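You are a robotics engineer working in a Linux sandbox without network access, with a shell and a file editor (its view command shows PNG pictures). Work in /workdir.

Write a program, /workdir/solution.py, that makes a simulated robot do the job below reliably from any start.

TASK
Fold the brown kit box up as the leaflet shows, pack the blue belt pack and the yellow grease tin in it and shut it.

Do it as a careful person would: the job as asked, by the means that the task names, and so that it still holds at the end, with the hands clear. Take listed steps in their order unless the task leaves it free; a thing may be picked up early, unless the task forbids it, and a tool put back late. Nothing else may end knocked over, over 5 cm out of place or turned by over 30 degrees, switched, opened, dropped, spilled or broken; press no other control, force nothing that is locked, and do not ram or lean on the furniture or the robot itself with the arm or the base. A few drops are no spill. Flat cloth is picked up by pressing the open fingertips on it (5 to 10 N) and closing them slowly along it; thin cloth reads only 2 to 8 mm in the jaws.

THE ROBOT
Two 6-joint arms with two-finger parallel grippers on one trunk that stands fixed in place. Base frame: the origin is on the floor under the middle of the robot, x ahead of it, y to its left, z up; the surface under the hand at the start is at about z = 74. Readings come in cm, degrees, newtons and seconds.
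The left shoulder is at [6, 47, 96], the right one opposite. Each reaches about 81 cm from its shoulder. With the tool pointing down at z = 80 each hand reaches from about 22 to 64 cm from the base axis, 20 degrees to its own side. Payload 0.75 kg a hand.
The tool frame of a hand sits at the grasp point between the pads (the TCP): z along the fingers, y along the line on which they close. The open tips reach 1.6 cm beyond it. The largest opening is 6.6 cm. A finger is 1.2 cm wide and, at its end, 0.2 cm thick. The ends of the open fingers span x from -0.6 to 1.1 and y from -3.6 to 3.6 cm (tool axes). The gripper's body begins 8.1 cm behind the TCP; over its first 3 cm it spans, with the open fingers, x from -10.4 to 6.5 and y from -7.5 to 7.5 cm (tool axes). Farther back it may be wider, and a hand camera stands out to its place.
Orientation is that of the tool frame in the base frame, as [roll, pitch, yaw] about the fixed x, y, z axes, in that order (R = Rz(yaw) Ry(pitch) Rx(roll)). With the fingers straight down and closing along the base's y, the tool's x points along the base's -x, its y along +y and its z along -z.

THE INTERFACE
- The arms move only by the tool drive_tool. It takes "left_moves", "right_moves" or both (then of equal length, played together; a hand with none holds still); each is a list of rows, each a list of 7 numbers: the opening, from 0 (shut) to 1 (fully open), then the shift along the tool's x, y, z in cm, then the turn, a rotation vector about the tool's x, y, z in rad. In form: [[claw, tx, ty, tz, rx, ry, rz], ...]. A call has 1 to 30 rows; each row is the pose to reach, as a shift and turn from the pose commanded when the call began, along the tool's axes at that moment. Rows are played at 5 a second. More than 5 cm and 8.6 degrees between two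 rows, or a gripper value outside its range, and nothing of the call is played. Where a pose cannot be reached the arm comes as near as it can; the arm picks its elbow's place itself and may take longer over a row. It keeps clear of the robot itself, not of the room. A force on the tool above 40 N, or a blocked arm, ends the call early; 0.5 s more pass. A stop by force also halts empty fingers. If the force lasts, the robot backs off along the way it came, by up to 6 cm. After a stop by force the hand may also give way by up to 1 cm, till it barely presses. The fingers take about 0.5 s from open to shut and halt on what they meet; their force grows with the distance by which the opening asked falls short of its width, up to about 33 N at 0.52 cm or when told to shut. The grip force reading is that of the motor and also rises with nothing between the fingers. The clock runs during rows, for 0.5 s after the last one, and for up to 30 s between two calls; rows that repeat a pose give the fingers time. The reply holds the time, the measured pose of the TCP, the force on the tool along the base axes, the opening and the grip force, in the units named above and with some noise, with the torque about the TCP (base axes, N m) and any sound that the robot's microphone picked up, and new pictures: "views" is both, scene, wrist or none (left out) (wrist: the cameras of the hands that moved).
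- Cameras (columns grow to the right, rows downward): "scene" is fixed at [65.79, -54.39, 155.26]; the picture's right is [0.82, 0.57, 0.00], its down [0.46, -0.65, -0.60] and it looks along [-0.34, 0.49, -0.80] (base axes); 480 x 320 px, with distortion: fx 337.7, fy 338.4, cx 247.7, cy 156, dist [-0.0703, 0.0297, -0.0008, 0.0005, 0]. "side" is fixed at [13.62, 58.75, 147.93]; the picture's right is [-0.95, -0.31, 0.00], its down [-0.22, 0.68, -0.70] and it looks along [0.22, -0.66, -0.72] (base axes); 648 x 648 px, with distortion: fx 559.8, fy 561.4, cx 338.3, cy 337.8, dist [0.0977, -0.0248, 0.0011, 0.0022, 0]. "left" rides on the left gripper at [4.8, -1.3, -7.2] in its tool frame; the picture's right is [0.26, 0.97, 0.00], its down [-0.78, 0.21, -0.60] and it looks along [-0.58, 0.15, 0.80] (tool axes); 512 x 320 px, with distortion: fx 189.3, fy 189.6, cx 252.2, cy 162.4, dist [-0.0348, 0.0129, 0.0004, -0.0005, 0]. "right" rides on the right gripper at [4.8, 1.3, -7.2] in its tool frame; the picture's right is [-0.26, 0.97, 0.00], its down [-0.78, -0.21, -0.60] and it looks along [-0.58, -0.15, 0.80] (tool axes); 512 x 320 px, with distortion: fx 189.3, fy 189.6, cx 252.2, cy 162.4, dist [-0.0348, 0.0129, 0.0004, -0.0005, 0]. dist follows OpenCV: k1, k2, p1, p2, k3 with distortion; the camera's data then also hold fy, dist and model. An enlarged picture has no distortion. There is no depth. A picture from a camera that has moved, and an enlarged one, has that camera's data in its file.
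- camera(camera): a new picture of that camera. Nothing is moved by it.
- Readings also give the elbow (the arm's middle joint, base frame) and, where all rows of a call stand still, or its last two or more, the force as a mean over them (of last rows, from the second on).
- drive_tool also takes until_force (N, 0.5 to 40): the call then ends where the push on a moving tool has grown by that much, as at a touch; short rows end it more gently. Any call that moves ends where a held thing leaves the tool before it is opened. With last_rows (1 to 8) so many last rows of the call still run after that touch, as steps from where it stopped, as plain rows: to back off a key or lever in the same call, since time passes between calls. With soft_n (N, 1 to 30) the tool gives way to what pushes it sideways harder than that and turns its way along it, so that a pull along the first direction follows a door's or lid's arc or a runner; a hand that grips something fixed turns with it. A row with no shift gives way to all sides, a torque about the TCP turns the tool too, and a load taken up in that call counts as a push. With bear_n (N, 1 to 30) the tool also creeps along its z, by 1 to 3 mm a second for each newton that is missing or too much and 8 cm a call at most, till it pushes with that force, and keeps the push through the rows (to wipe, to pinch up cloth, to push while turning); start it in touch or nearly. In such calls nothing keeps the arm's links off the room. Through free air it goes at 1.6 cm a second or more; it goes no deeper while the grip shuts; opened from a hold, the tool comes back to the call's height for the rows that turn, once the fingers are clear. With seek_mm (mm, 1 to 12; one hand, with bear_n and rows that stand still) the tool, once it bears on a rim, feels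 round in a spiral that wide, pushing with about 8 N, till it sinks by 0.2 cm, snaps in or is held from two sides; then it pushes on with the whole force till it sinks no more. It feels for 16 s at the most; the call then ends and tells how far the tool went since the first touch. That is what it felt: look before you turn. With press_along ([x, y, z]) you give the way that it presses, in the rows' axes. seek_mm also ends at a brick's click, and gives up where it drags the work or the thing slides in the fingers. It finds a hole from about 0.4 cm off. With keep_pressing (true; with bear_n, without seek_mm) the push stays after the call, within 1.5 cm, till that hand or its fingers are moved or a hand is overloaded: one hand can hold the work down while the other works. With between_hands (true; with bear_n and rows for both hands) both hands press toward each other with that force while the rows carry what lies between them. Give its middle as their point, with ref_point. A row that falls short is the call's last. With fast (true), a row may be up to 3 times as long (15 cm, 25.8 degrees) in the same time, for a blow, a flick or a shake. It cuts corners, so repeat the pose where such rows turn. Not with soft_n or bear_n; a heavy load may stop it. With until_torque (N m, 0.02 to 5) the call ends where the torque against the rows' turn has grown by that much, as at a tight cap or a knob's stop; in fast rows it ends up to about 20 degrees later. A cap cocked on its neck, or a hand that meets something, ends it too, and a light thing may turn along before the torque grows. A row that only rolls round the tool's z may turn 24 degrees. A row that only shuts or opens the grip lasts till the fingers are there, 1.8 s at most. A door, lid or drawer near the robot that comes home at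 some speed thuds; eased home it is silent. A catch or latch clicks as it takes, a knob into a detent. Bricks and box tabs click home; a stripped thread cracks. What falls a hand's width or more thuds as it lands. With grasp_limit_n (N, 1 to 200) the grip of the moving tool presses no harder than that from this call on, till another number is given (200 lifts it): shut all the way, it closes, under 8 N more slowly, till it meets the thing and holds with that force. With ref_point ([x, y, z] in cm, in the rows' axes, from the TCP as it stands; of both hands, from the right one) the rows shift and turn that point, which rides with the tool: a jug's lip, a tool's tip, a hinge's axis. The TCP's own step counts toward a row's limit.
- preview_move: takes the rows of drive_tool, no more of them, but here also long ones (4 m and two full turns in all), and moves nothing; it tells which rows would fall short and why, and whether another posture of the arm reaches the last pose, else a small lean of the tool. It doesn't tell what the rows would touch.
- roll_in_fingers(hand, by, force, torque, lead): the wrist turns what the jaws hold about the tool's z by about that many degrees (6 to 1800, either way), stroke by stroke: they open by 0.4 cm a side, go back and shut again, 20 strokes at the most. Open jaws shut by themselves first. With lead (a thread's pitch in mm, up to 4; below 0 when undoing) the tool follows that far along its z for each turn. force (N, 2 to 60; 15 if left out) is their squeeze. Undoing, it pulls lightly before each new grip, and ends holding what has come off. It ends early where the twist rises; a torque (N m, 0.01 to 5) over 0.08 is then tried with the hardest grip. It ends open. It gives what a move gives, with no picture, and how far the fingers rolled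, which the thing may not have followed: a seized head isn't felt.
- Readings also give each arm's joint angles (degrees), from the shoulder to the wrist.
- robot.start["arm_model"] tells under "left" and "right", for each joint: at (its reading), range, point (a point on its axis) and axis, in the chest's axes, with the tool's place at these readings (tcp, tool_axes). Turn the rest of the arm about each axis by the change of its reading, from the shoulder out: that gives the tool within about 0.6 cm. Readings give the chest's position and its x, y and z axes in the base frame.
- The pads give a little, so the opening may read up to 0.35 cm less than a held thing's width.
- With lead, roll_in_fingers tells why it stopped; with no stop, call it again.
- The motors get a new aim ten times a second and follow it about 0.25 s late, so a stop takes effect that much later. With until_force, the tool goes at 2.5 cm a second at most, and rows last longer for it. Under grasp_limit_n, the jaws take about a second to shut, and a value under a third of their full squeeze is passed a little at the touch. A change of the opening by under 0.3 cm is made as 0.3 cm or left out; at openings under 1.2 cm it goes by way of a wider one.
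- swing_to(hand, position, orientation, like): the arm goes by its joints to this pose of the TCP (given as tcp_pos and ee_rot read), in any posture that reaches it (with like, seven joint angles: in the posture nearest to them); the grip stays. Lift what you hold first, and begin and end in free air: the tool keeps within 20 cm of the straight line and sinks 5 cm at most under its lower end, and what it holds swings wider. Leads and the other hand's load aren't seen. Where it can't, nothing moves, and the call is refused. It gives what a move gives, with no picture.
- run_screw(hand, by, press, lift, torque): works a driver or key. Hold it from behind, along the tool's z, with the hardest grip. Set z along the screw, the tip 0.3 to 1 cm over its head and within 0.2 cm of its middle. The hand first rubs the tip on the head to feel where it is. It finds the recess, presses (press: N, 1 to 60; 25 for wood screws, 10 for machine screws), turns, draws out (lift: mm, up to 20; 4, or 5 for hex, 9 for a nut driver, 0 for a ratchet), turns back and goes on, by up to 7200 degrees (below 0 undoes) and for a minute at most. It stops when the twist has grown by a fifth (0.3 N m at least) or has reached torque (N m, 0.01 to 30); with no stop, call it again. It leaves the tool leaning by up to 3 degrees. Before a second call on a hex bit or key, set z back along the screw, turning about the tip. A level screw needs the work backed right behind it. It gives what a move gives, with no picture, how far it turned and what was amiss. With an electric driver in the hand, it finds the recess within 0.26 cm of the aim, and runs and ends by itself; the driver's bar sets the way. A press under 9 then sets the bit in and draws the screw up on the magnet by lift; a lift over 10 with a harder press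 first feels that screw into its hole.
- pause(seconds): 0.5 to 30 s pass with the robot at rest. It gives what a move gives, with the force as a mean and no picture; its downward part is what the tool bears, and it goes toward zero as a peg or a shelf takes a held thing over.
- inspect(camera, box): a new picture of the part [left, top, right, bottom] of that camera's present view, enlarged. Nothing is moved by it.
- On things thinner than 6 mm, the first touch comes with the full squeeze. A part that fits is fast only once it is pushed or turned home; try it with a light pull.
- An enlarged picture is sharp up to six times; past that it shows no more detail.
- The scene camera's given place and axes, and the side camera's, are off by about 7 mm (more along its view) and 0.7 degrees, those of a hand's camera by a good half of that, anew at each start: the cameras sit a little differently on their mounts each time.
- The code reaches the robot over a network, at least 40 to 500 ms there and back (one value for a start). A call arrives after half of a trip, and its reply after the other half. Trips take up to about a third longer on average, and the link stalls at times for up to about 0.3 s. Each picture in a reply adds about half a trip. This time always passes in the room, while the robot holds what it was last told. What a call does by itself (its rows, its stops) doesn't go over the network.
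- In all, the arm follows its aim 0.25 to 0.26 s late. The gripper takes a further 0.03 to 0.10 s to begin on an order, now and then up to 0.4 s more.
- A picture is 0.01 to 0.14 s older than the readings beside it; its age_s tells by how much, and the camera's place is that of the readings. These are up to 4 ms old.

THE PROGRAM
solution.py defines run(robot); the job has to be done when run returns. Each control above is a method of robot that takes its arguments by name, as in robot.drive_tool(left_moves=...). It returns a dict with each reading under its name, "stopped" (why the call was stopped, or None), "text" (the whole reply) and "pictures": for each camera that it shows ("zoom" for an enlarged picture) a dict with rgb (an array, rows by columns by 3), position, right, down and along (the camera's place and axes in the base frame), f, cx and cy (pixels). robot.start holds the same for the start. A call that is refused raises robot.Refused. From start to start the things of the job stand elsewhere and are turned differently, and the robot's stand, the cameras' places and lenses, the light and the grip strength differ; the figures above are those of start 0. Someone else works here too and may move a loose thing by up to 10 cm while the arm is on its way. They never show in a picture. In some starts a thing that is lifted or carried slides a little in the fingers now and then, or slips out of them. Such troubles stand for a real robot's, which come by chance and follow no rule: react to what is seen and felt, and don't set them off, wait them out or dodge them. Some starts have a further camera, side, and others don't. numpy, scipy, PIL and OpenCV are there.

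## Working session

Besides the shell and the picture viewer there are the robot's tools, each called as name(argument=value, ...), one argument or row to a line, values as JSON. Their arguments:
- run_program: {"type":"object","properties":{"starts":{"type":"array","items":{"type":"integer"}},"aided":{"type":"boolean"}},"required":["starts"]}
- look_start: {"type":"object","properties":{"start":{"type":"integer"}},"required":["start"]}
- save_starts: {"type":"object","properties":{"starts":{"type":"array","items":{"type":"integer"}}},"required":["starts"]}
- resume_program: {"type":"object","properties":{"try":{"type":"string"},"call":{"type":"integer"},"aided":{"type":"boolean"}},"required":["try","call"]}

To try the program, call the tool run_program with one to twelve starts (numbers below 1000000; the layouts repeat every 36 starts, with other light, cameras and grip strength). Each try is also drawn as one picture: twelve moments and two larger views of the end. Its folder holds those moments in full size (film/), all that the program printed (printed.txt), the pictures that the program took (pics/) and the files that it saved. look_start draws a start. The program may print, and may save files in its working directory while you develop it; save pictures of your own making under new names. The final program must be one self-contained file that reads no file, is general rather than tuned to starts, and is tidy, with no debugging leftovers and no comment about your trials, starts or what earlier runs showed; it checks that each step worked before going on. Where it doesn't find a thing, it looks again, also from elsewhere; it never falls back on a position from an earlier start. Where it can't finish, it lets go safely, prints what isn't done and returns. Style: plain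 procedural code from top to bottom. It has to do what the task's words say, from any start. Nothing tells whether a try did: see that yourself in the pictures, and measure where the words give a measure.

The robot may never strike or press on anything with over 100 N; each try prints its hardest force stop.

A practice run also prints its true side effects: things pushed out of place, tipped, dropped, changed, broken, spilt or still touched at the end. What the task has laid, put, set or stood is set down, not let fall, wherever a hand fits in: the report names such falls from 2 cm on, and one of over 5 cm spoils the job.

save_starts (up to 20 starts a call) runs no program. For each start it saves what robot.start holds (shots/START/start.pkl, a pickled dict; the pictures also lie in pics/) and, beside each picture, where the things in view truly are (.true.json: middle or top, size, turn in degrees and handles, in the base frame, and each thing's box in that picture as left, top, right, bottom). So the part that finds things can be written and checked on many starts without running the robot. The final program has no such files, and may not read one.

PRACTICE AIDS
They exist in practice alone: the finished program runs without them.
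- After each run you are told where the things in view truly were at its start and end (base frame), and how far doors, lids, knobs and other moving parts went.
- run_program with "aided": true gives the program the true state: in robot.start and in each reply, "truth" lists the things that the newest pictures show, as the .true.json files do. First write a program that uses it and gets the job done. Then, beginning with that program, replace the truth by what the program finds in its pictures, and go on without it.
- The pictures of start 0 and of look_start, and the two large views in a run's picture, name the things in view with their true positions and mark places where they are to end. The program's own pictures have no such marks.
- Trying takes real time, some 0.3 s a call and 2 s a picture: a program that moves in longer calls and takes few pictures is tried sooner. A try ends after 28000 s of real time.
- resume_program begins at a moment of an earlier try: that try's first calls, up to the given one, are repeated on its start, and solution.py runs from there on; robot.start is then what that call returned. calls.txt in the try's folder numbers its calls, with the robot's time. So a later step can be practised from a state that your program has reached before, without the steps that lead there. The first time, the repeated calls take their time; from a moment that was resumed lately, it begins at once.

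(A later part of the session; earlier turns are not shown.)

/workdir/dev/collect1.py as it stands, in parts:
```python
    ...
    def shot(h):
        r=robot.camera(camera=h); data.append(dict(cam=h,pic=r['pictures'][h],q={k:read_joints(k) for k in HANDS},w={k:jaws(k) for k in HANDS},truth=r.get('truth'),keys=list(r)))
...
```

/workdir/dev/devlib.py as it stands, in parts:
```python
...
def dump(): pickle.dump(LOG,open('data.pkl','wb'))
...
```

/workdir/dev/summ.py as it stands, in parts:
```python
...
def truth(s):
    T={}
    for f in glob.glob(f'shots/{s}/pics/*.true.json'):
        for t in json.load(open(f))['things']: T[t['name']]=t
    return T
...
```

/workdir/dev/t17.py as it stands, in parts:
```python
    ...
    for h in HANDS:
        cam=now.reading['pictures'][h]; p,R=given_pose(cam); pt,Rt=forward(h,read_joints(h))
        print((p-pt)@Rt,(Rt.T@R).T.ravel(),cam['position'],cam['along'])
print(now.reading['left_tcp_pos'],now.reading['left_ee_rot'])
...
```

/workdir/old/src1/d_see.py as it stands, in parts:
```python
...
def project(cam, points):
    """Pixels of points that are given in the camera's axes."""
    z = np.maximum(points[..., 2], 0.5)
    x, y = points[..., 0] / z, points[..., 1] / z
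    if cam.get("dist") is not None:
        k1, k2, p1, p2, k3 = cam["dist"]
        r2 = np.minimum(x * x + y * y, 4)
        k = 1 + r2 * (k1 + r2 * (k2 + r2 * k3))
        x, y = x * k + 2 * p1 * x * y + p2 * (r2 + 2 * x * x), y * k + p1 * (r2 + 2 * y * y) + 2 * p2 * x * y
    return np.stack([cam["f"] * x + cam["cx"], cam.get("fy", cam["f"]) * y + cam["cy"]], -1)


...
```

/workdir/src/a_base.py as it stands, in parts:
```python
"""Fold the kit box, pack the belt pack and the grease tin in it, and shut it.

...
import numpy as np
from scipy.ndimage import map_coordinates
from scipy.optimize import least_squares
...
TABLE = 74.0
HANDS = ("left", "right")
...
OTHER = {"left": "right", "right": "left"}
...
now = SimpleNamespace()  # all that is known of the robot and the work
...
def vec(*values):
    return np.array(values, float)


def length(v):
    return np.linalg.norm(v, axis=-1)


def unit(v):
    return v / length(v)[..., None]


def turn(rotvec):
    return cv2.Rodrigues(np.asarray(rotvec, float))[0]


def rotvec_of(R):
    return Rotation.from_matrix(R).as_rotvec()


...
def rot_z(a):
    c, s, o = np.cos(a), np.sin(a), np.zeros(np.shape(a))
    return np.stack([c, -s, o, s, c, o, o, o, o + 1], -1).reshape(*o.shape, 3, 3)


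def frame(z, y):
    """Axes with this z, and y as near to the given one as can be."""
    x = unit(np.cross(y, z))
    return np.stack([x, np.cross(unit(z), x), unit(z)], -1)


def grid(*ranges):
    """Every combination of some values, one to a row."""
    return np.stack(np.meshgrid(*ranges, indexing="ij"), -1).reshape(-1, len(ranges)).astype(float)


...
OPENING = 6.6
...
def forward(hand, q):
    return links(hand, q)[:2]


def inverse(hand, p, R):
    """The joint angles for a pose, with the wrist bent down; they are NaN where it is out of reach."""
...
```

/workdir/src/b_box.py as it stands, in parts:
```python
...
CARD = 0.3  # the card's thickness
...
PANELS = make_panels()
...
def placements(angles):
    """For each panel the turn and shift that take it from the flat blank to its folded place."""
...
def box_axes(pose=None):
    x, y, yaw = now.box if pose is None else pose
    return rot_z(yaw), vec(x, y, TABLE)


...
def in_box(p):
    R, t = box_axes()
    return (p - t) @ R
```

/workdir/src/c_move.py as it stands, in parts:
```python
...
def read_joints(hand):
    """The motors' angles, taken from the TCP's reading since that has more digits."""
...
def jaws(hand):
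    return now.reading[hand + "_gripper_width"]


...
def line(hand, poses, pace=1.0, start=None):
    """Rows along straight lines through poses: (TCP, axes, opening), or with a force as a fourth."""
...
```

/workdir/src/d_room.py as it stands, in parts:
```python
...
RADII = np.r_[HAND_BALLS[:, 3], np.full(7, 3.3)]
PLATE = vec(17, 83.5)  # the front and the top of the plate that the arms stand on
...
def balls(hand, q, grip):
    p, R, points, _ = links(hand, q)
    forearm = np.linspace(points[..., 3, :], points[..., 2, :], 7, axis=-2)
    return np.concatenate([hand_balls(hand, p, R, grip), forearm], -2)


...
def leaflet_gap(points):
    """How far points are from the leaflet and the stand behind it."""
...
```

View /workdir/v/a.png

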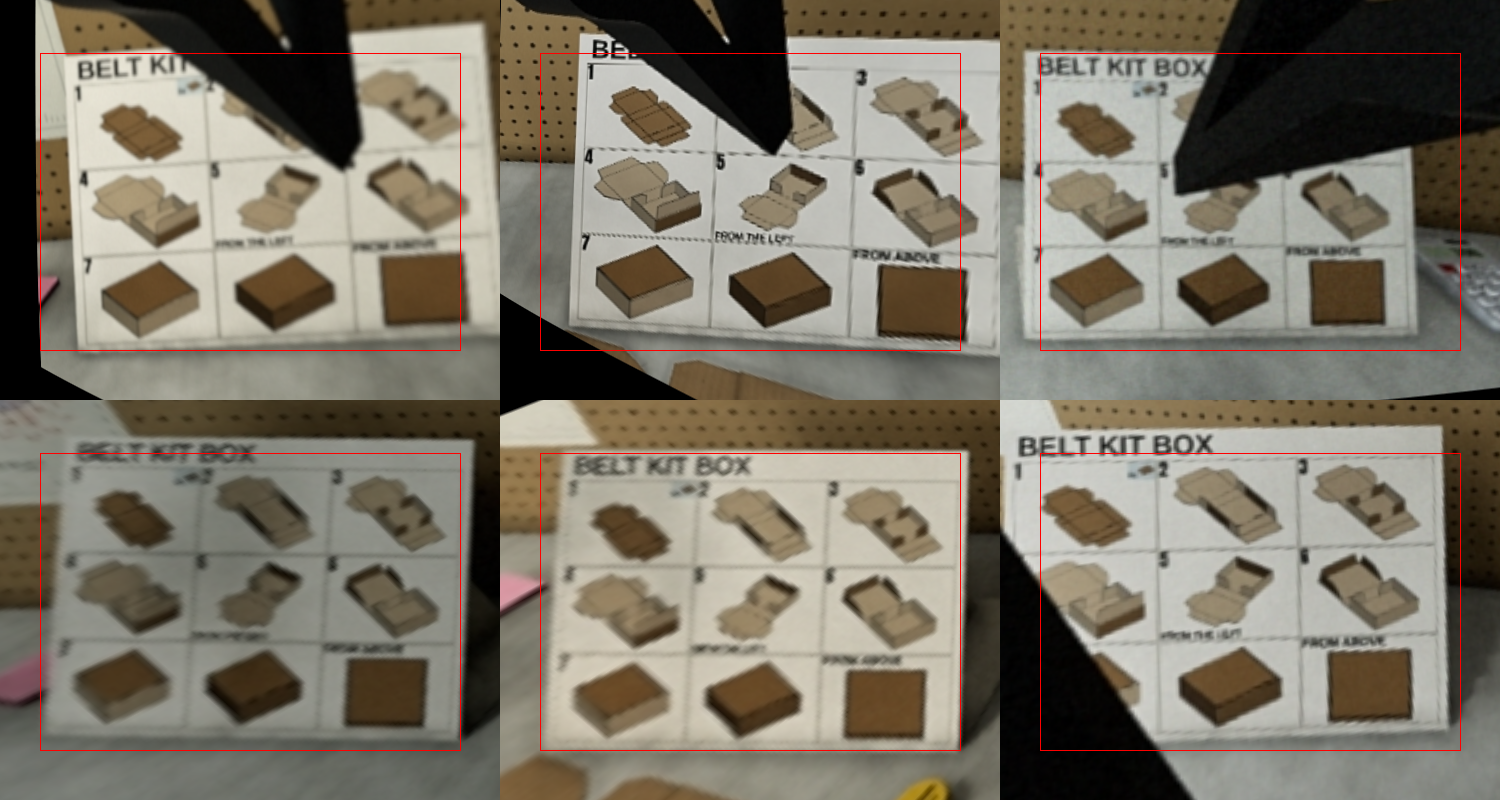

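```bash
cd /workdir; cat > src/e_see.py <<'E'

# ---------------------------------------------------------------- pictures

def project(cam, points):
    """Pixels of points that are given in the camera's axes."""
    z = np.maximum(points[..., 2], 0.01)
    x, y = points[..., 0] / z, points[..., 1] / z
    k1, k2, p1, p2, k3 = cam["dist"]
    r2 = np.minimum(x * x + y * y, 3)
    k = 1 + r2 * (k1 + r2 * (k2 + r2 * k3))
    return np.stack([cam["f"] * (x * k + 2 * p1 * x * y + p2 * (r2 + 2 * x * x)) + cam["cx"],
                     cam["fy"] * (y * k + p1 * (r2 + 2 * y * y) + 2 * p2 * x * y) + cam["cy"]], -1)


def sample(image, pixels, order=1):
    return map_coordinates(image, [pixels[..., 1], pixels[..., 0]], order=order)


def given_pose(cam):
    return vec(*cam["position"]), np.column_stack([cam["right"], cam["down"], cam["along"]])


def note_camera(hand, cam):
    """Keep a hand camera's lens and its given place on the tool."""
    p, R = forward(hand, read_joints(hand))
    eye, axes = given_pose(cam)
    now.arm[hand].camera = SimpleNamespace(cam=cam, at=(eye - p) @ R, axes=R.T @ axes, error=np.zeros(6))


def camera_pose(hand, q, error=None):
    camera = now.arm[hand].camera
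    error = camera.error if error is None else error
    p, R = forward(hand, q)
    return p + R @ (camera.at + error[:3]), R @ turn(error[3:]) @ camera.axes


def past_fingers(hand, width):
    """Which pixels of a hand's camera look past its own fingers."""
    camera = now.arm[hand].camera
    clear = np.zeros(camera.cam["rgb"].shape[:2], np.uint8)
    clear[2:-2, 2:-2] = 1
    finger = np.vstack([grid((-0.9, 1.4), (-0.3, 0.6), (1.9,)), grid((-2.6, 2.6), (-0.3, 3.5), (-4.5,))])
    for side in (1, -1):
        pixels = project(camera.cam, ((finger + (0, width / 2, 0)) * (1, side, 1) - camera.at) @ camera.axes)
        cv2.fillConvexPoly(clear, cv2.convexHull(pixels.astype(np.int32)), 0)
    return clear


def develop(hand, cam):
    """A hand camera's picture in white balance, with how the arms stood when it was taken."""
    rgb = cv2.GaussianBlur(cam["rgb"].astype(np.float32), (0, 0), 0.7) + 8
    tint = np.log(rgb / rgb[..., 1:2])
    grey = (rgb[..., 1] > 55) & (np.abs(tint[..., 0] - tint[..., 2]) < 0.3)
    if grey.any():
        rgb /= np.exp(np.median(tint[grey], axis=0))
    camera, other = now.arm[hand].camera, now.arm[OTHER[hand]]
    eye, axes = given_pose(cam)
    R = axes @ camera.axes.T
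    return SimpleNamespace(hand=hand, cam=cam, q=inverse(hand, eye - R @ camera.at, R), rgb=rgb,
                           warmth=np.log(rgb[..., 0] / rgb[..., 2]), brown=rgb[..., 0] - rgb[..., 2],
                           clear=past_fingers(hand, jaws(hand)) * (rgb.max(-1) > 34),
                           beside=balls(OTHER[hand], other.q, other.grip))


def shoot(hand):
    return develop(hand, now.robot.camera(camera=hand)["pictures"][hand])


def viewpoint(shot):
    return camera_pose(shot.hand, shot.q + now.arm[shot.hand].offset)


def pixels_of(shot, points):
    eye, axes = viewpoint(shot)
    return project(shot.cam, (points - eye) @ axes)


def in_sight(eye, points, beside):
    """Which points are hidden neither by the other arm, nor by the robot's plate, nor by the leaflet."""
    rays = points - eye
    along = np.maximum(unit(rays) @ (beside - eye).T, 0)
    free = (length(beside - eye) ** 2 - along ** 2 > (RADII + 1) ** 2).all(-1)
    free &= (eye[0] + rays[..., 0] * (PLATE[1] - eye[2]) / rays[..., 2] > PLATE[0]) | (points[..., 2] > PLATE[1])
    return free & np.all([leaflet_gap(eye + k * rays) > 0 for k in (0.7, 0.85, 1)], 0)


def cardness(shot, pixels):
    """From -1 where a picture is grey to 1 where it has the colour of card; 0 where it doesn't tell."""
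    return sample(np.clip((shot.warmth - 0.22) / 0.12, -1, 1) * shot.clear, pixels)


# ---------------------------------------------------------------- seeing the box

REACH = 45  # outlines are drawn this far from the box's middle


def make_rim():
    """Points along the panels' edges: their panel, and their place on both faces, twice a little apart."""
    names, points = [], []
    for name, panel in PANELS.items():
        for a, b in zip(panel.outline, np.roll(panel.outline, -1, 0)):
            for t in np.arange(0.35, length(b - a) - 0.25, 0.5):
                p, ahead = a + unit(b - a) * t, a + unit(b - a) * (t + 0.05)
                if not (p[1] < -18.8 and 3.1 < abs(p[0]) < 7.1):  # the tabs stand out here
                    names.append(list(PANELS).index(name))
                    points.append([(*spot, z) for z in (0, CARD) for spot in (p, ahead)])
    return np.array(names), np.array(points)


RIM_PANEL, RIM = make_rim()


def folded(panels, points, angles):
    turns, shifts = (np.array(column)[panels] for column in zip(*placements(angles).values()))
    return points @ np.swapaxes(turns, 1, 2) + shifts[:, None]


def shadow(eye, points):
    """The places on the table that lie behind points, seen from an eye; all in the box frame."""
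    return eye[:2] + (points[..., :2] - eye[:2]) * eye[2] / np.maximum(eye[2] - points[..., 2:], 3)


def silhouette(eye, angles, cell):
    """A map of the table in the box frame, with 1 where the card hides it from an eye."""
    mask = np.zeros((int(2 * REACH / cell) + 1,) * 2, np.uint8)
    for name, (A, b) in placements(angles).items():
        corners = np.array([(*spot, z) for spot in PANELS[name].outline for z in (0, CARD)]) @ A.T + b
        cv2.fillConvexPoly(mask, cv2.convexHull((16 * (shadow(eye, corners) + REACH) / cell).astype(np.int32)), 1, 8, 4)
    return mask


def outline(eye, angles):
    """The rim points that an eye sees against the table: panel, place when flat, place now, and the way out."""
    placed = folded(RIM_PANEL, RIM, angles)
    spots, mask = shadow(eye, placed), silhouette(eye, angles, 0.1)
    across = unit((spots[:, 1] - spots[:, 0]) @ vec(0, 1, -1, 0).reshape(2, 2) + 1e-9)
    found = []
    for out in (across, -across):
        face = 2 * (np.sum((spots[:, 2] - spots[:, 0]) * out, -1) > 0)
        each = np.arange(len(face))
        covered = [sample(mask, (spots[each, face] + d * out + REACH) / 0.1, 0) for d in (-0.7, -0.2, 0.2, 0.6, 1.1)]
        keep = (np.transpose(covered) == (1, 1, 0, 0, 0)).all(-1)
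        found.append([column[keep] for column in (RIM_PANEL, RIM[each, face], placed[each, face], out)])
    return [np.concatenate(column) for column in zip(*found)]


def ground(shot, pose, cell, reach=REACH):
    """What a picture says of card on the table round a pose, as a map."""
    R, t = box_axes(pose)
    steps = np.arange(int(2 * reach / cell) + 1) * cell - reach
    points = grid(steps, steps, (0,))[:, (1, 0, 2)] @ R.T + t
    told = cardness(shot, pixels_of(shot, points)) * in_sight(viewpoint(shot)[0], points, shot.beside)
    return told.reshape(len(steps), -1).astype(np.float32)


def matches(shot, pose, turns, far):
    """How well the card's silhouette fits a picture for some turns, and shifts in cm up to far, from a pose."""
    told = ground(shot, (*pose[:2], 0), 1, REACH + far)
    scores = []
    for yaw in pose[2] + turns:
        R, t = box_axes((*pose[:2], yaw))
        mask = silhouette((viewpoint(shot)[0] - t) @ R, now.angles, 0.25).astype(np.float32)
        mask = cv2.warpAffine(mask, cv2.getRotationMatrix2D((4 * REACH,) * 2, -np.degrees(yaw), 1), mask.shape)
        mask = cv2.blur(2 * mask - cv2.dilate(mask, np.ones((21, 21))), (4, 4))[::4, ::4]
        scores.append(cv2.matchTemplate(told, np.ascontiguousarray(mask), cv2.TM_CCORR))
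    return np.array(scores)


def best_match(scores, pose, turns):
    k, row, column = np.unravel_index(scores.argmax(), scores.shape)
    far = scores.shape[1] // 2
    return pose + (column - far, row - far, turns[k])


def search(shot, pose, far):
    turns = np.radians(np.arange(-4, 5) * far / 3)
    return best_match(matches(shot, pose, turns, far), pose, turns)


def guess_angle(shot, name, choices):
    """The angle of a crease at which the silhouette fits a picture best; in doubt, the one that is expected."""
    told, eye = ground(shot, now.box, 0.3), in_box(viewpoint(shot)[0])
    return max(choices, key=lambda angle: np.sum(told * silhouette(eye, {**now.angles, name: angle}, 0.3))
               - 0.15 * abs(angle - now.angles[name]))


def find_edges(shot, pixels, normals, reach):
    """The nearest fall from brown to grey across each of some places in a picture, and whether there is one."""
    steps = np.arange(-reach - 1, reach + 1.01, 0.5)
    lines = pixels[:, None] + normals[:, None] * steps[:, None]
    profile = sample(shot.brown, lines)
    fall = profile[:, :-4] - profile[:, 4:]
    inside, outside = (cardness(shot, lines[:, 2:-2] + d * normals[:, None]) for d in (-2.5, 3))
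    best = np.clip((fall * (inside > 0) * (outside < 0)).argmax(1), 1, fall.shape[1] - 2)
    before, peak, after = (fall[np.arange(len(best)), best + k] for k in (-1, 0, 1))
    fine = np.clip((before - after) / (2 * (before - 2 * peak + after) - 1e-6), -1, 1)
    edges = pixels + normals * (steps[best + 2] + fine / 2)[:, None]
    return edges, (peak > 5) & (cardness(shot, edges - 2.5 * normals) > 0) & (cardness(shot, edges + 3 * normals) < 0)


def fit_outline(shot, pose, doubt, loose=()):
    """Lay the card's outline on the edges in a picture, by a small motion of it and by bending loose creases."""
    R, t = box_axes(pose)
    eye, axes = viewpoint(shot)
    doubt = np.r_[doubt, np.full(len(loose), 4.0)]

    def bent(x):
        return {**now.angles, **{name: now.angles[name] + change for name, change in zip(loose, x[6:])}}

    def pixels(x, points):
        return project(shot.cam, ((points @ turn(np.radians(x[3:6])).T + x[:3]) @ R.T + t - eye) @ axes)

    def misses(x):
        at = pixels(x, folded(panels[good], flat[good, None], bent(x))[:, 0])
        return np.r_[np.sum((at - edges[good]) * normals[good], -1), x / doubt]

    x = np.zeros(len(doubt))
    for reach in (12, 7, 4, 2.5):
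        local_eye = ((eye - t) @ R - x[:3]) @ turn(np.radians(x[3:6]))
        panels, flat, points, out = outline(local_eye, bent(x))
        behind = shadow(local_eye, points)
        at, ahead = (pixels(x, np.c_[behind + d, np.zeros(len(out))]) for d in (0, out[:, ::-1] * (-0.05, 0.05)))
        normals = unit((ahead - at)[:, ::-1] * (1, -1) + 1e-9)
        normals *= np.sign(np.sum(normals * (pixels(x, np.c_[behind + 0.1 * out, np.zeros(len(out))]) - at), -1))[:, None]
        shown = sample(shot.clear, at + 4 * normals, 0) * sample(shot.clear, at - 3 * normals, 0) > 0
        shown &= in_sight(eye, points @ R.T + t, shot.beside)
        edges, good = find_edges(shot, at, normals, reach)
        good &= shown
        fit = least_squares(misses, x, loss="cauchy", f_scale=max(0.5, reach / 4), x_scale=doubt, xtol=1e-3, ftol=1e-4)
        x = fit.x
    close = np.abs(fit.fun[:-len(x)]) < 1.2
    return SimpleNamespace(shot=shot, axes=R @ turn(np.radians(x[3:6])), origin=t + R @ x[:3], angles=bent(x),
                           information=fit.jac.T @ fit.jac, count=close.sum(), share=close.sum() / (shown.sum() + 5),
                           panels=panels[good][close])


def pose_of(fit):
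    """Where on the table a fitted outline lies."""
    yaw = np.arctan2(-fit.axes[0, 1], fit.axes[1, 1])
    return vec(*fit.origin[:2], now.box[2] + (yaw - now.box[2] + np.pi) % (2 * np.pi) - np.pi)


# ---------------------------------------------------------------- seeing the leaflet and the loose things

SIZES = {"belt pack": vec(10, 4.8, 2), "grease tin": vec(4.7, 4.7, 2)}


def find_leaflet(shots, doubt):
    """Find the leaflet by its print: three rows of three brown drawings with white between them."""
    def slope(yaw):
        return rot_z(yaw) @ turn((np.radians(63), 0, 0))

    drawings = (grid((-13.3, 0, 13.3), (4.7, 13.9, 22.8), (0,))[:, None] + grid((-1.3, 1.3), (-1, 1), (0,)))
    white = np.vstack([grid((-19.7, -6.7, 6.7, 19.7), np.linspace(1.5, 26, 7), (0,)),
                       grid((-16, -11, -3, 3, 11, 16), (9.3, 18.4), (0,))])
    spots = np.vstack([drawings.reshape(-1, 3), white])
    signs = np.where(np.arange(len(spots)) < 36, 1, -1)

    def scores(poses):
        points = np.c_[poses[:, :2], np.full(len(poses), TABLE)][:, None] + spots @ np.swapaxes(slope(poses[:, 2]), 1, 2)
        told = np.array([cardness(shot, pixels_of(shot, points)) for shot in shots])
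        return (told.sum(0) / (np.abs(told).sum(0) + 0.5)) @ signs / len(spots)

    poses = grid(np.arange(36, 80, 2.0), np.arange(-30, 54, 2.0), np.radians(np.arange(-126, -20, 7)))
    for size in (1, 0.4, 0):
        merit = scores(poses)
        best = poses[np.argsort(-merit)[:8]]
        poses = (best[:, None] + size * grid(*[np.linspace(-1.4, 1.4, 5)] * 2, np.radians(np.linspace(-4, 4, 5))))
        poses = poses.reshape(-1, 3)
    x, y, yaw = best.mean(0)
    return SimpleNamespace(foot=vec(x, y, TABLE), axes=slope(yaw), doubt=doubt, merit=merit.max())


def spot_thing(shot, name):
    """The pose of the belt pack or the grease tin where a picture shows all of it, else None."""
    red, green, blue = np.moveaxis(shot.rgb, -1, 0)
    tinted = (blue > 1.45 * red) & (blue > 1.2 * green) if name == "belt pack" else (green > 2.2 * blue) & (red > green)
    mask = cv2.morphologyEx((tinted * shot.clear).astype(np.uint8), cv2.MORPH_CLOSE, np.ones((3, 3)))
    (eye, axes), cam, size = viewpoint(shot), shot.cam, SIZES[name]
    lens = vec(cam["f"], 0, cam["cx"], 0, cam["fy"], cam["cy"], 0, 0, 1).reshape(3, 3)
    fingers = 1 - past_fingers(shot.hand, OPENING)
    for contour in sorted(cv2.findContours(mask, cv2.RETR_EXTERNAL, cv2.CHAIN_APPROX_NONE)[0], key=len)[:-6:-1]:
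        hull = cv2.convexHull(contour)[:, 0]
        rays = np.c_[cv2.undistortPoints(hull[:, None].astype(float), lens, vec(*cam["dist"]))[:, 0], np.ones(len(hull))]
        rays = rays @ axes.T
        if len(contour) < 30 or rays[:, 2].max() > -0.3 or sample(cv2.dilate(fingers, np.ones((5, 5))), hull, 0).any():
            continue
        points = eye + rays * (TABLE + size[2] / 2 - eye[2]) / rays[:, 2:]
        centre, sides, angle = cv2.minAreaRect(points[:, :2].astype(np.float32))
        excess = np.sort(sides)[::-1] - size[:2]
        if excess.min() > -0.9 and excess.max() < 2.2 and in_sight(eye, points, shot.beside).all():
            return SimpleNamespace(name=name, size=size, pose=vec(*centre, np.radians(angle + 90 * (sides[0] < sides[1]))),
                                   slant=length(eye[:2] - centre) / (eye[2] - TABLE))
    return None
E
sed -i 's/^from scipy.ndimage import map_coordinates/from scipy.ndimage import map_coordinates, maximum_filter/' src/a_base.py
cat > dev/vis.py <<'E'
import pickle,glob,sys,time
for f in sorted(glob.glob('src/[a-y]_*.py')): exec(open(f).read())
np.set_printoptions(precision=2,suppress=True,linewidth=200)
def fake(s):
    now.reading=pickle.load(open(f'shots/{s}/start.pkl','rb'))
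    now.arm={h:SimpleNamespace(offset=np.zeros(6),hold=None,grip=1,q=read_joints(h),push=np.zeros(3)) for h in HANDS}
    now.angles={n:0.0 for n in PANELS}; now.things=[]; now.leaflet=None; now.box=vec(40,0,0)
    for h in HANDS: note_camera(h,now.reading['pictures'][h])
def draw(shot,fit=None,pose=None,angles=None):
    im=np.clip(shot.rgb-8,0,255).astype(np.uint8); im[shot.clear==0]=im[shot.clear==0]//2+np.uint8([0,0,70])
    im=cv2.resize(im,None,fx=2,fy=2)
    R,t=(fit.axes,fit.origin) if fit else box_axes(pose)
    eye=viewpoint(shot)[0]
    _,_,P,_=outline((eye-t)@R,fit.angles if fit else angles or now.angles)
    for u in pixels_of(shot,P@R.T+t):
        if np.abs(u).max()<2000: cv2.circle(im,(int(2*u[0]+1),int(2*u[1]+1)),1,(255,0,0),-1)
    return im
def sheet(ims,cols=3,w=512,name='v/a.png'):
    ims=[cv2.resize(i,(w,w*i.shape[0]//i.shape[1]),interpolation=cv2.INTER_AREA) for i in ims]
    ims+=[0*ims[0]]*(-len(ims)%cols)
    cv2.imwrite(name,np.vstack([np.hstack(ims[i:i+cols]) for i in range(0,len(ims),cols)])[...,::-1])
E
cat > dev/t18.py <<'E'
exec(open('dev/vis.py').read())
for s in map(int,sys.argv[1:]):
    fake(s); D=pickle.load(open(f'runs/044_start{s}/data.pkl','rb')); shots=[]; T={}
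    for d in D:
        for t in d['truth']: T[t['name']]=t
    for d in D[1:]:
        for h in HANDS: now.arm[h].q=d['q'][h]
        shots.append(develop(d['cam'],d['pic']))
    t0=time.time(); turns=np.radians(np.arange(0,360,5)); c=vec(38,6,0)
    sc=[matches(sh,c,turns,24) for sh in shots]
    tot=sum(maximum_filter(x,(3,5,5),mode=('wrap','nearest','nearest'))+0.2*x for x in sc)
    now.box=best_match(tot,c,turns); k=tot.max((1,2)); print(s,now.box[:2],np.degrees(now.box[2]),T['brown kit box']['centre'],T['brown kit box']['yaw'],k.max(),k[(k.argmax()+36)%72],time.time()-t0)
    ims=[]
    for sh in shots:
        p=search(sh,now.box,5); f=fit_outline(sh,p,(2,2,1.5,3,3,3)); print('  ',p[:2],np.degrees(p[2]).round(),f.origin,np.degrees(rotvec_of(f.axes)),f.count,round(f.share,2),[t and t.pose for t in (spot_thing(sh,n) for n in SIZES)]); ims.append(draw(sh,f))
    print(time.time()-t0,[(T[n]['centre'],T[n]['yaw']) for n in ('blue belt pack','yellow grease tin','leaflet') if n in T]); L=find_leaflet(shots,1); print(L.foot,np.degrees(np.arctan2(L.axes[1,0],L.axes[0,0])),L.merit,time.time()-t0)
    sheet(ims)
E
python3 dev/t18.py 2 3 9 14 28 18
```

```text
2 [28.  2.] 25.0 [26.0, 0.8, 74.1] 20.0 4167.286 4003.8909 1.317427158355713
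   [26.  3.] 20.0 [26.12  2.62 72.39] [ 2.18 -0.3  20.17] 105 0.95 [None, None]
   [32.  4.] 18.0 [32.  4. 74.] [ 0.    0.   18.33] 0 0.0 [None, None]
   [26.  2.] 20.0 [26.07  2.25 73.02] [ 2.21  0.64 20.43] 108 0.96 [None, None]
   [26.  4.] 22.0 [26.12  1.97 72.44] [ 2.02  0.94 20.63] 59 0.92 [None, None]
   [26.  2.] 20.0 [25.37  1.98 75.6 ] [ 0.54 -0.63 21.87] 68 0.93 [None, array([ 34.42, -26.2 ,   2.09])]
   [31.  1.] 32.0 [31.  1. 74.] [ 0.    0.   31.67] 0 0.0 [None, None]
   [26.  1.] 22.0 [26.14  1.31 74.09] [ 0.68 -2.7  21.56] 77 0.94 [array([ 39.79, -39.2 ,   1.85]), array([ 34.63, -26.99,   1.26])]
   [25.  1.] 23.0 [25.16  1.25 74.31] [-0.01 -0.04 22.39] 30 0.86 [None, None]
1.8361432552337646 [([38.1, -39.3, 75.0], -76.0), ([33.4, -27.2, 75.0], 11.0), ([64.7, -1.2, 87.3], -78.0)]
[56.28 -1.55 74.  ] -73.575 0.7153645243103567 2.524028778076172
3 [36.  0.] 25.0 [39.1, 1.7, 74.1] 22.0 5944.6577 5697.731 1.313908576965332
   [36. -1.] 22.0 [36.34 -0.78 75.29] [-2.9   4.08 22.72] 109 0.95 [None, None]
   [35.  0.] 20.0 [34.66  0.83 73.74] [-0.11  0.3  23.28] 45 0.9 [None, None]
   [36. -1.] 23.0 [36.06 -0.33 74.66] [-2.81  3.18 22.21] 142 0.97 [None, None]
   [36. -1.] 18.0 [36.68 -0.84 75.99] [-3.28  1.64 22.42] 83 0.93 [None, None]
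   [34.  3.] 25.0 [34.65  3.25 72.7 ] [ 3.85  4.23 26.48] 75 0.94 [array([ 36.87, -26.27,   2.1 ]), array([ 53.71, -20.07,   2.93])]
   [33. -3.] 30.0 [37.03 -0.51 70.33] [-0.56  4.43 23.31] 39 0.89 [None, array([ 54.07, -23.97,   2.79])]
   [36.  2.] 27.0 [36.52  1.97 72.55] [ 2.89  2.89 26.58] 127 0.96 [array([ 39.07, -26.9 ,   2.13]), None]
   [35.  3.] 25.0 [35.29  3.56 73.5 ] [ 4.02  2.9  25.78] 45 0.9 [array([ 37.85, -26.61,   2.11]), array([ 55.47, -20.82,   0.45])]
1.8849976062774658 [([39.9, -28.1, 75.0], -62.0), ([59.2, -22.9, 75.0], 170.0)]
[59.07  8.04 74.  ] -90.05 0.413975573487972 2.5142605304718018
9 [39. 11.] 50.0 [35.9, 12.3, 74.1] 47.0 5997.419 5495.967 1.2600209712982178
   [40. 11.] 50.0 [39.13 11.78 73.88] [-1.28 -5.5  49.42] 138 0.9 [None, None]
   [41.  8.] 47.0 [38.54  9.01 74.91] [-2.7  -1.93 47.17] 79 0.94 [None, None]
   [39. 10.] 52.0 [38.22 10.73 73.77] [-1.59 -2.9  49.88] 148 0.97 [None, None]
   [40. 12.] 48.0 [39.3  11.9  73.81] [-0.89 -4.83 48.9 ] 108 0.96 [None, None]
   [42.  7.] 47.0 [49.45  3.94 74.08] [  2.24 -16.32  55.34] 22 0.24 [array([ 52.75, -16.53,   0.87]), None]
   [35. 12.] 50.0 [35.68 12.67 73.22] [-0.04  0.29 49.34] 29 0.85 [array([ 52.8 , -17.38,   0.89]), array([59.58, -8.22,  0.34])]
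   [36. 12.] 50.0 [36.04 12.7  73.63] [ 0.39 -0.91 49.67] 97 0.95 [None, array([60.44, -7.85,  3.05])]
   [40.  9.] 57.0 [33.74 -2.33 73.99] [-28.73  53.25  51.55] 1 0.0 [array([ 52.44, -16.89,   0.88]), array([59.31, -7.57,  0.54])]
1.9031367301940918 [([51.9, -17.9, 75.0], 48.0), ([59.2, -9.0, 75.0], 153.0), ([55.0, 43.7, 87.3], -48.0)]
[51.69 36.66 74.  ] -43.025 0.5482116706889907 2.543656587600708
14 [34.  6.] 345.0 [37.6, 9.8, 74.1] -19.0 6405.765 6083.4966 1.2906825542449951
   [33.  6.] 347.0 [34.2   7.23 73.23] [ -5.64   5.38 -16.17] 176 0.97 [None, None]
   [32.  6.] 350.0 [33.89  8.68 72.1 ] [ -5.37   5.87 -15.46] 85 0.94 [None, None]
   [32.  5.] 345.0 [33.57  7.15 72.98] [ -5.61   5.87 -16.87] 172 0.97 [None, None]
   [35.  5.] 347.0 [35.47  5.75 74.66] [ -5.93   3.97 -15.86] 108 0.96 [None, None]
   [37.  8.] 340.0 [35.86  9.05 73.98] [ -0.02  -0.28 -16.77] 17 0.77 [array([ 41.86, -19.31,   1.32]), array([ 26.6 , -23.41,   1.31])]
   [36.  6.] 342.0 [36.18  7.08 74.15] [ -0.5   -0.17 -16.34] 45 0.9 [None, None]
   [36.  7.] 343.0 [36.77  8.04 73.67] [ -2.37  -0.16 -16.63] 143 0.97 [array([ 42.88, -20.47,   1.35]), None]
   [36.  8.] 340.0 [35.31  8.54 73.38] [ -1.37   0.57 -17.19] 65 0.92 [array([ 41.02, -19.71,   1.34]), None]
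1.875316858291626 [([41.8, -18.4, 75.0], 74.0), ([26.6, -21.6, 75.0], 164.0)]
[56.89  6.06 74.  ] -77.90000000000002 0.3736106792562886 2.495772361755371
28 [38. 18.] 190.0 [39.4, 16.9, 74.1] -175.0 7266.1724 6845.6997 1.3016142845153809
   [37. 18.] 185.0 [37.58 18.04 73.15] [  -5.7     0.66 -175.52] 200 0.97 [None, None]
   [37. 20.] 185.0 [38.31 19.55 73.07] [  -3.8     2.14 -173.5 ] 107 0.96 [None, None]
   [37. 19.] 185.0 [37.89 18.62 73.45] [  -4.14    0.66 -175.89] 148 0.97 [None, array([ 45.76, -19.77,   1.87])]
   [37. 17.] 187.0 [37.81 17.23 73.47] [  -5.89   -0.25 -175.08] 112 0.96 [None, None]
   [40. 18.] 183.0 [39.56 18.25 76.02] [   0.04    2.37 -175.25] 77 0.94 [array([ 40.36, -23.99,   1.64]), array([ 48.91, -21.17,   2.91])]
   [40. 19.] 183.0 [37.79 18.41 75.81] [  -0.95    1.55 -174.6 ] 68 0.93 [None, array([ 47.68, -20.97,   2.83])]
   [40. 18.] 185.0 [39.13 17.98 75.87] [   0.26    2.17 -175.04] 139 0.97 [array([ 39.91, -24.42,   1.64]), None]
   [39. 18.] 187.0 [39.63 17.75 75.79] [   1.75    1.76 -175.09] 126 0.96 [array([ 40.37, -24.16,   1.64]), array([ 49.06, -21.49,   0.47])]
1.878000259399414 [([39.7, -25.0, 75.0], 94.0), ([47.9, -22.4, 75.0], -57.0)]
[64.11 14.44 74.  ] -82.7 0.4322435520099182 2.5152294635772705
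18 [36. 10.] 29.999999999999996 [33.6, 12.9, 74.1] 31.0 5927.5103 5504.146 1.3048715591430664
   [34. 11.] 27.0 [34.33 11.59 73.75] [-0.78 -0.89 27.32] 127 0.91 [None, None]
   [35. 12.] 27.0 [34.35 12.09 74.56] [ 1.14 -0.85 27.1 ] 84 0.94 [None, array([59.14,  4.1 ,  2.81])]
   [36. 12.] 28.0 [35.53 12.03 73.82] [-0.26 -2.22 27.59] 140 0.97 [None, array([60.25,  4.3 ,  0.12])]
   [34. 13.] 28.0 [33.67 13.21 73.01] [-0.13 -1.92 27.2 ] 95 0.95 [None, array([57.46,  5.41,  2.57])]
   [37.  7.] 37.0 [36.59  9.7  71.07] [-4.38 -1.11 32.91] 59 0.83 [array([ 60.73, -17.13,   3.03]), None]
   [38. 11.] 37.0 [37.45 11.87 73.38] [-4.43 -2.65 31.83] 41 0.87 [None, array([63.79,  7.29,  0.64])]
   [36.  9.] 35.0 [36.77 10.25 71.46] [-4.53 -2.58 32.08] 112 0.95 [None, array([61.07,  4.54,  0.53])]
   [36.  7.] 32.0 [35.04  9.69 71.17] [-0.99 -0.77 33.14] 52 0.9 [array([ 58.5 , -17.55,   3.03]), None]
1.8764746189117432 [([56.6, -14.5, 75.0], 172.0), ([58.0, 6.9, 75.0], -154.0), ([54.0, 32.9, 87.3], -45.0)]
[50.66 24.81 74.  ] -45.12500000000001 0.6422835307097748 2.4866838455200195
```

View /workdir/v/a.png

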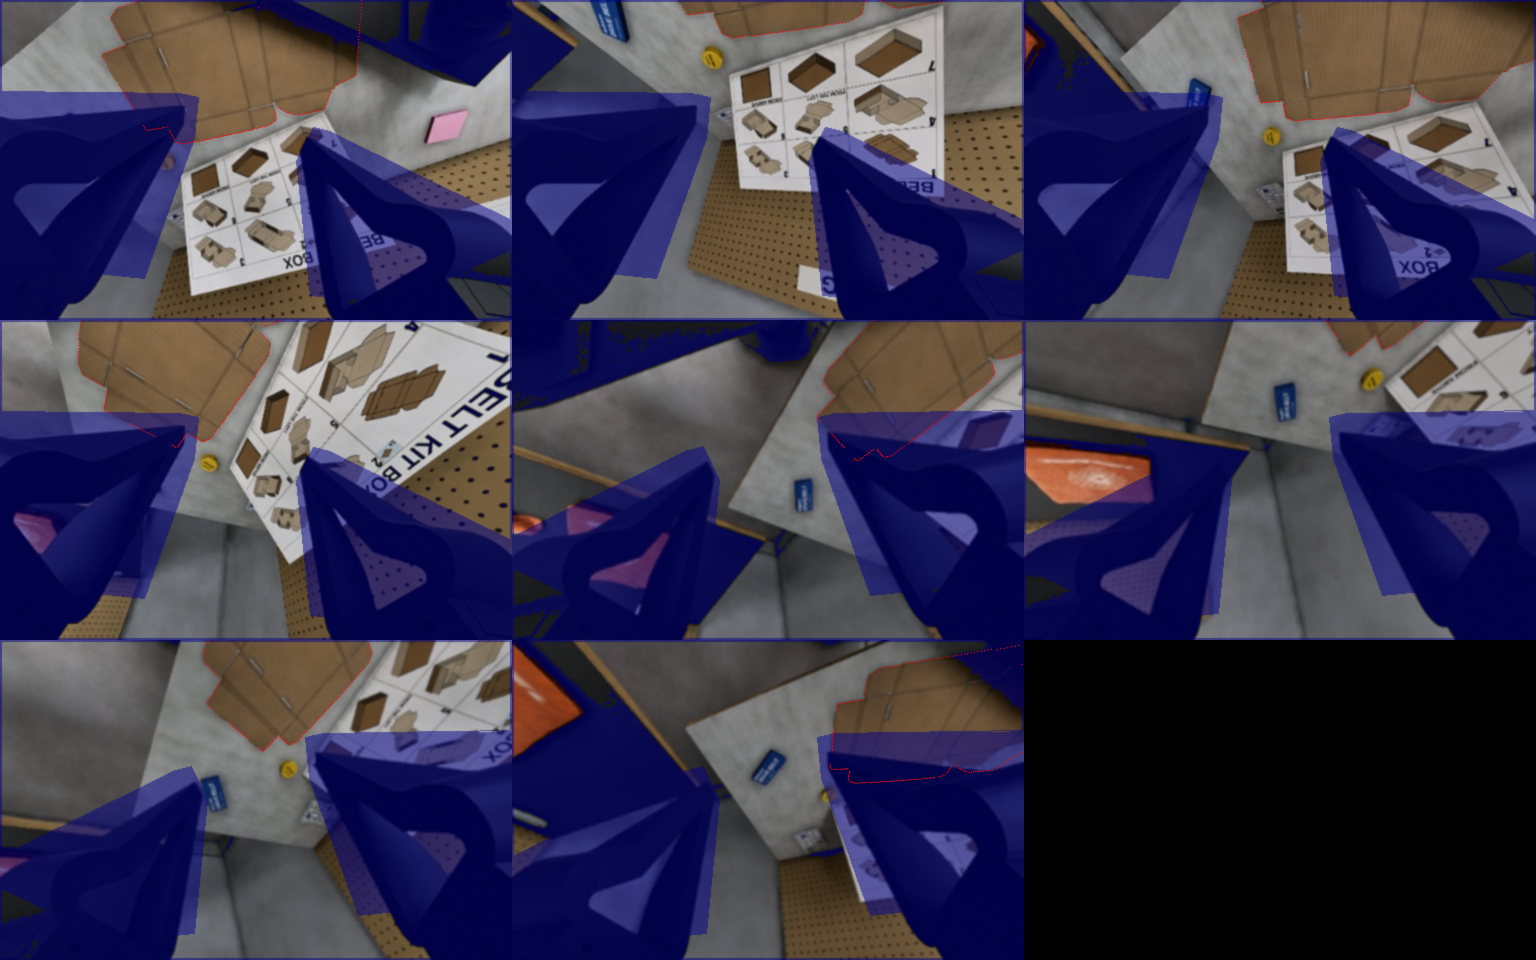

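```bash
cd /workdir; cat > dev/t19.py <<'E'
exec(open('dev/vis.py').read())
import json
sys.path.insert(0,'dev'); from summ import truth
_vp=viewpoint
def viewpoint(shot): return given_pose(shot.cam)
out={}; ims=[]
for s in range(36):
    fake(s); T=truth(s); P=now.reading['pictures']; shots=[]
    for k,cam in P.items():
        rgb=cv2.GaussianBlur(cam['rgb'].astype(np.float32),(0,0),.7)+8
        tint=np.log(rgb/rgb[...,1:2]); grey=(rgb[...,1]>55)&(np.abs(tint[...,0]-tint[...,2])<.3); rgb/=np.exp(np.median(tint[grey],axis=0))
        clear=(rgb.max(-1)>34).astype(np.uint8); clear[:2]=clear[-2:]=0; clear[:,:2]=clear[:,-2:]=0
        if k in HANDS: clear*=past_fingers(k,6.6)
        shots.append(SimpleNamespace(hand=k,cam=cam,rgb=rgb,warmth=np.log(rgb[...,0]/rgb[...,2]),clear=clear))
    best=None
    for sub in (['scene'],['side'],['scene','side'],['left'],['right']):
        ss=[x for x in shots if x.hand in sub]
        if not ss: continue
        L=find_leaflet(ss,1); L.merit*=(1.3 if sub[0] not in HANDS else 1)*(1 if len(ss)==1 else .85); L.sub=sub
        if best is None or L.merit>best.merit: best=L
    L=best; yaw=np.arctan2(L.axes[1,0],L.axes[0,0])
    if 'leaflet' in T:
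        t=T['leaflet']; y=np.radians(t['yaw']); print('   true',vec(*t['centre'][:2])-9.65*rot_z(y)[:2,1],t['yaw'])
    print(s,L.foot[:2],np.degrees(yaw).round(),round(L.merit,2),L.sub)
    b=T['brown kit box']
    out[s]=dict(box=vec(*b['centre'][:2],np.radians(b['yaw'])),leaflet=vec(*L.foot[:2],yaw),things=[vec(*T[n]['centre'][:2],np.radians(T[n]['yaw'])) for n in('blue belt pack','yellow grease tin')])
    g=grid(np.arange(90,-10,-.4),np.arange(60,-60,-.4),(74,)); acc=np.zeros((len(g),3)); w=np.zeros(len(g))+1e-6
    for sh in shots:
        if sh.hand in HANDS: continue
        u=pixels_of(sh,g); c=sample(sh.clear,u,0)*(1 if sh.hand=='side' else .05)
        acc+=np.stack([sample(sh.rgb[...,i],u) for i in range(3)],-1)*c[:,None]; w+=c
    im=np.ascontiguousarray((acc/w[:,None]).clip(0,255).reshape(250,300,3).astype(np.uint8))
    px=lambda p:(int((60-p[1])/.4),int((90-p[0])/.4))
    cv2.line(im,px(L.foot-21*L.axes[:,0]),px(L.foot+21*L.axes[:,0]),(255,0,0),1); cv2.line(im,px((17,60)),px((17,-60)),(0,255,0),1); cv2.circle(im,px((40,0)),2,(0,255,255),-1)
    cv2.putText(im,str(s),(4,16),0,.6,(255,255,0),2); ims.append(im)
pickle.dump(out,open('v/layouts.pkl','wb')); sheet(ims,6,300)
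E
python3 dev/t19.py
```

```text
0 [61.86  6.22] -85.0 0.69 ['side']
1 [58.28  8.3 ] -86.0 0.64 ['side']
2 [56.83 -4.82] -77.0 0.74 ['scene']
3 [65.51  9.02] -92.0 0.75 ['scene']
4 [63.4  2.4] -88.0 0.58 ['scene']
5 [54.73 -5.73] -94.0 0.77 ['side']
6 [65.45 12.2 ] -93.0 0.77 ['side']
7 [62.85 16.66] -79.0 0.63 ['scene', 'side']
8 [63.39 18.61] -95.0 0.75 ['side']
9 [48.49 38.27] -49.0 0.74 ['scene', 'side']
10 [65.51 16.57] -94.0 0.7 ['scene', 'side']
   true [50.4  35.66] -44.0
11 [51.26 36.52] -44.0 0.72 ['scene']
12 [63.59  5.59] -92.0 0.76 ['scene']
13 [56.65  3.78] -97.0 0.73 ['side']
14 [62.46  8.02] -88.0 0.69 ['scene']
15 [73.03 11.02] -93.0 0.77 ['side']
16 [62.53  5.76] -99.0 0.77 ['side']
17 [56.12  5.13] -101.0 0.76 ['side']
   true [47.18 26.08] -45.0
18 [48.   24.92] -46.0 0.75 ['scene']
   true [56.07  2.91] -99.0
19 [57.33  2.96] -102.0 0.61 ['scene']
20 [ 68.02 -10.23] -87.0 0.8 ['scene', 'side']
21 [63.44  3.96] -84.0 0.68 ['side']
22 [52.67 15.28] -87.0 0.67 ['scene', 'side']
23 [61.42  6.15] -89.0 0.79 ['side']
24 [66.39  8.64] -92.0 0.73 ['scene', 'side']
25 [64.53 -1.66] -86.0 0.75 ['side']
26 [72.69 12.66] -95.0 0.67 ['side']
27 [62.7  33.71] -47.0 0.76 ['scene']
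28 [68.62 12.25] -82.0 0.78 ['scene', 'side']
29 [66.78  9.96] -89.0 0.72 ['scene']
30 [60.03  4.89] -99.0 0.69 ['scene', 'side']
31 [70.34 -5.26] -98.0 0.75 ['scene']
32 [57.86  0.78] -96.0 0.78 ['side']
33 [73.65 -0.1 ] -93.0 0.7 ['scene', 'side']
34 [69.51  8.91] -80.0 0.73 ['side']
35 [60.73 12.19] -89.0 0.64 ['scene', 'side']
```

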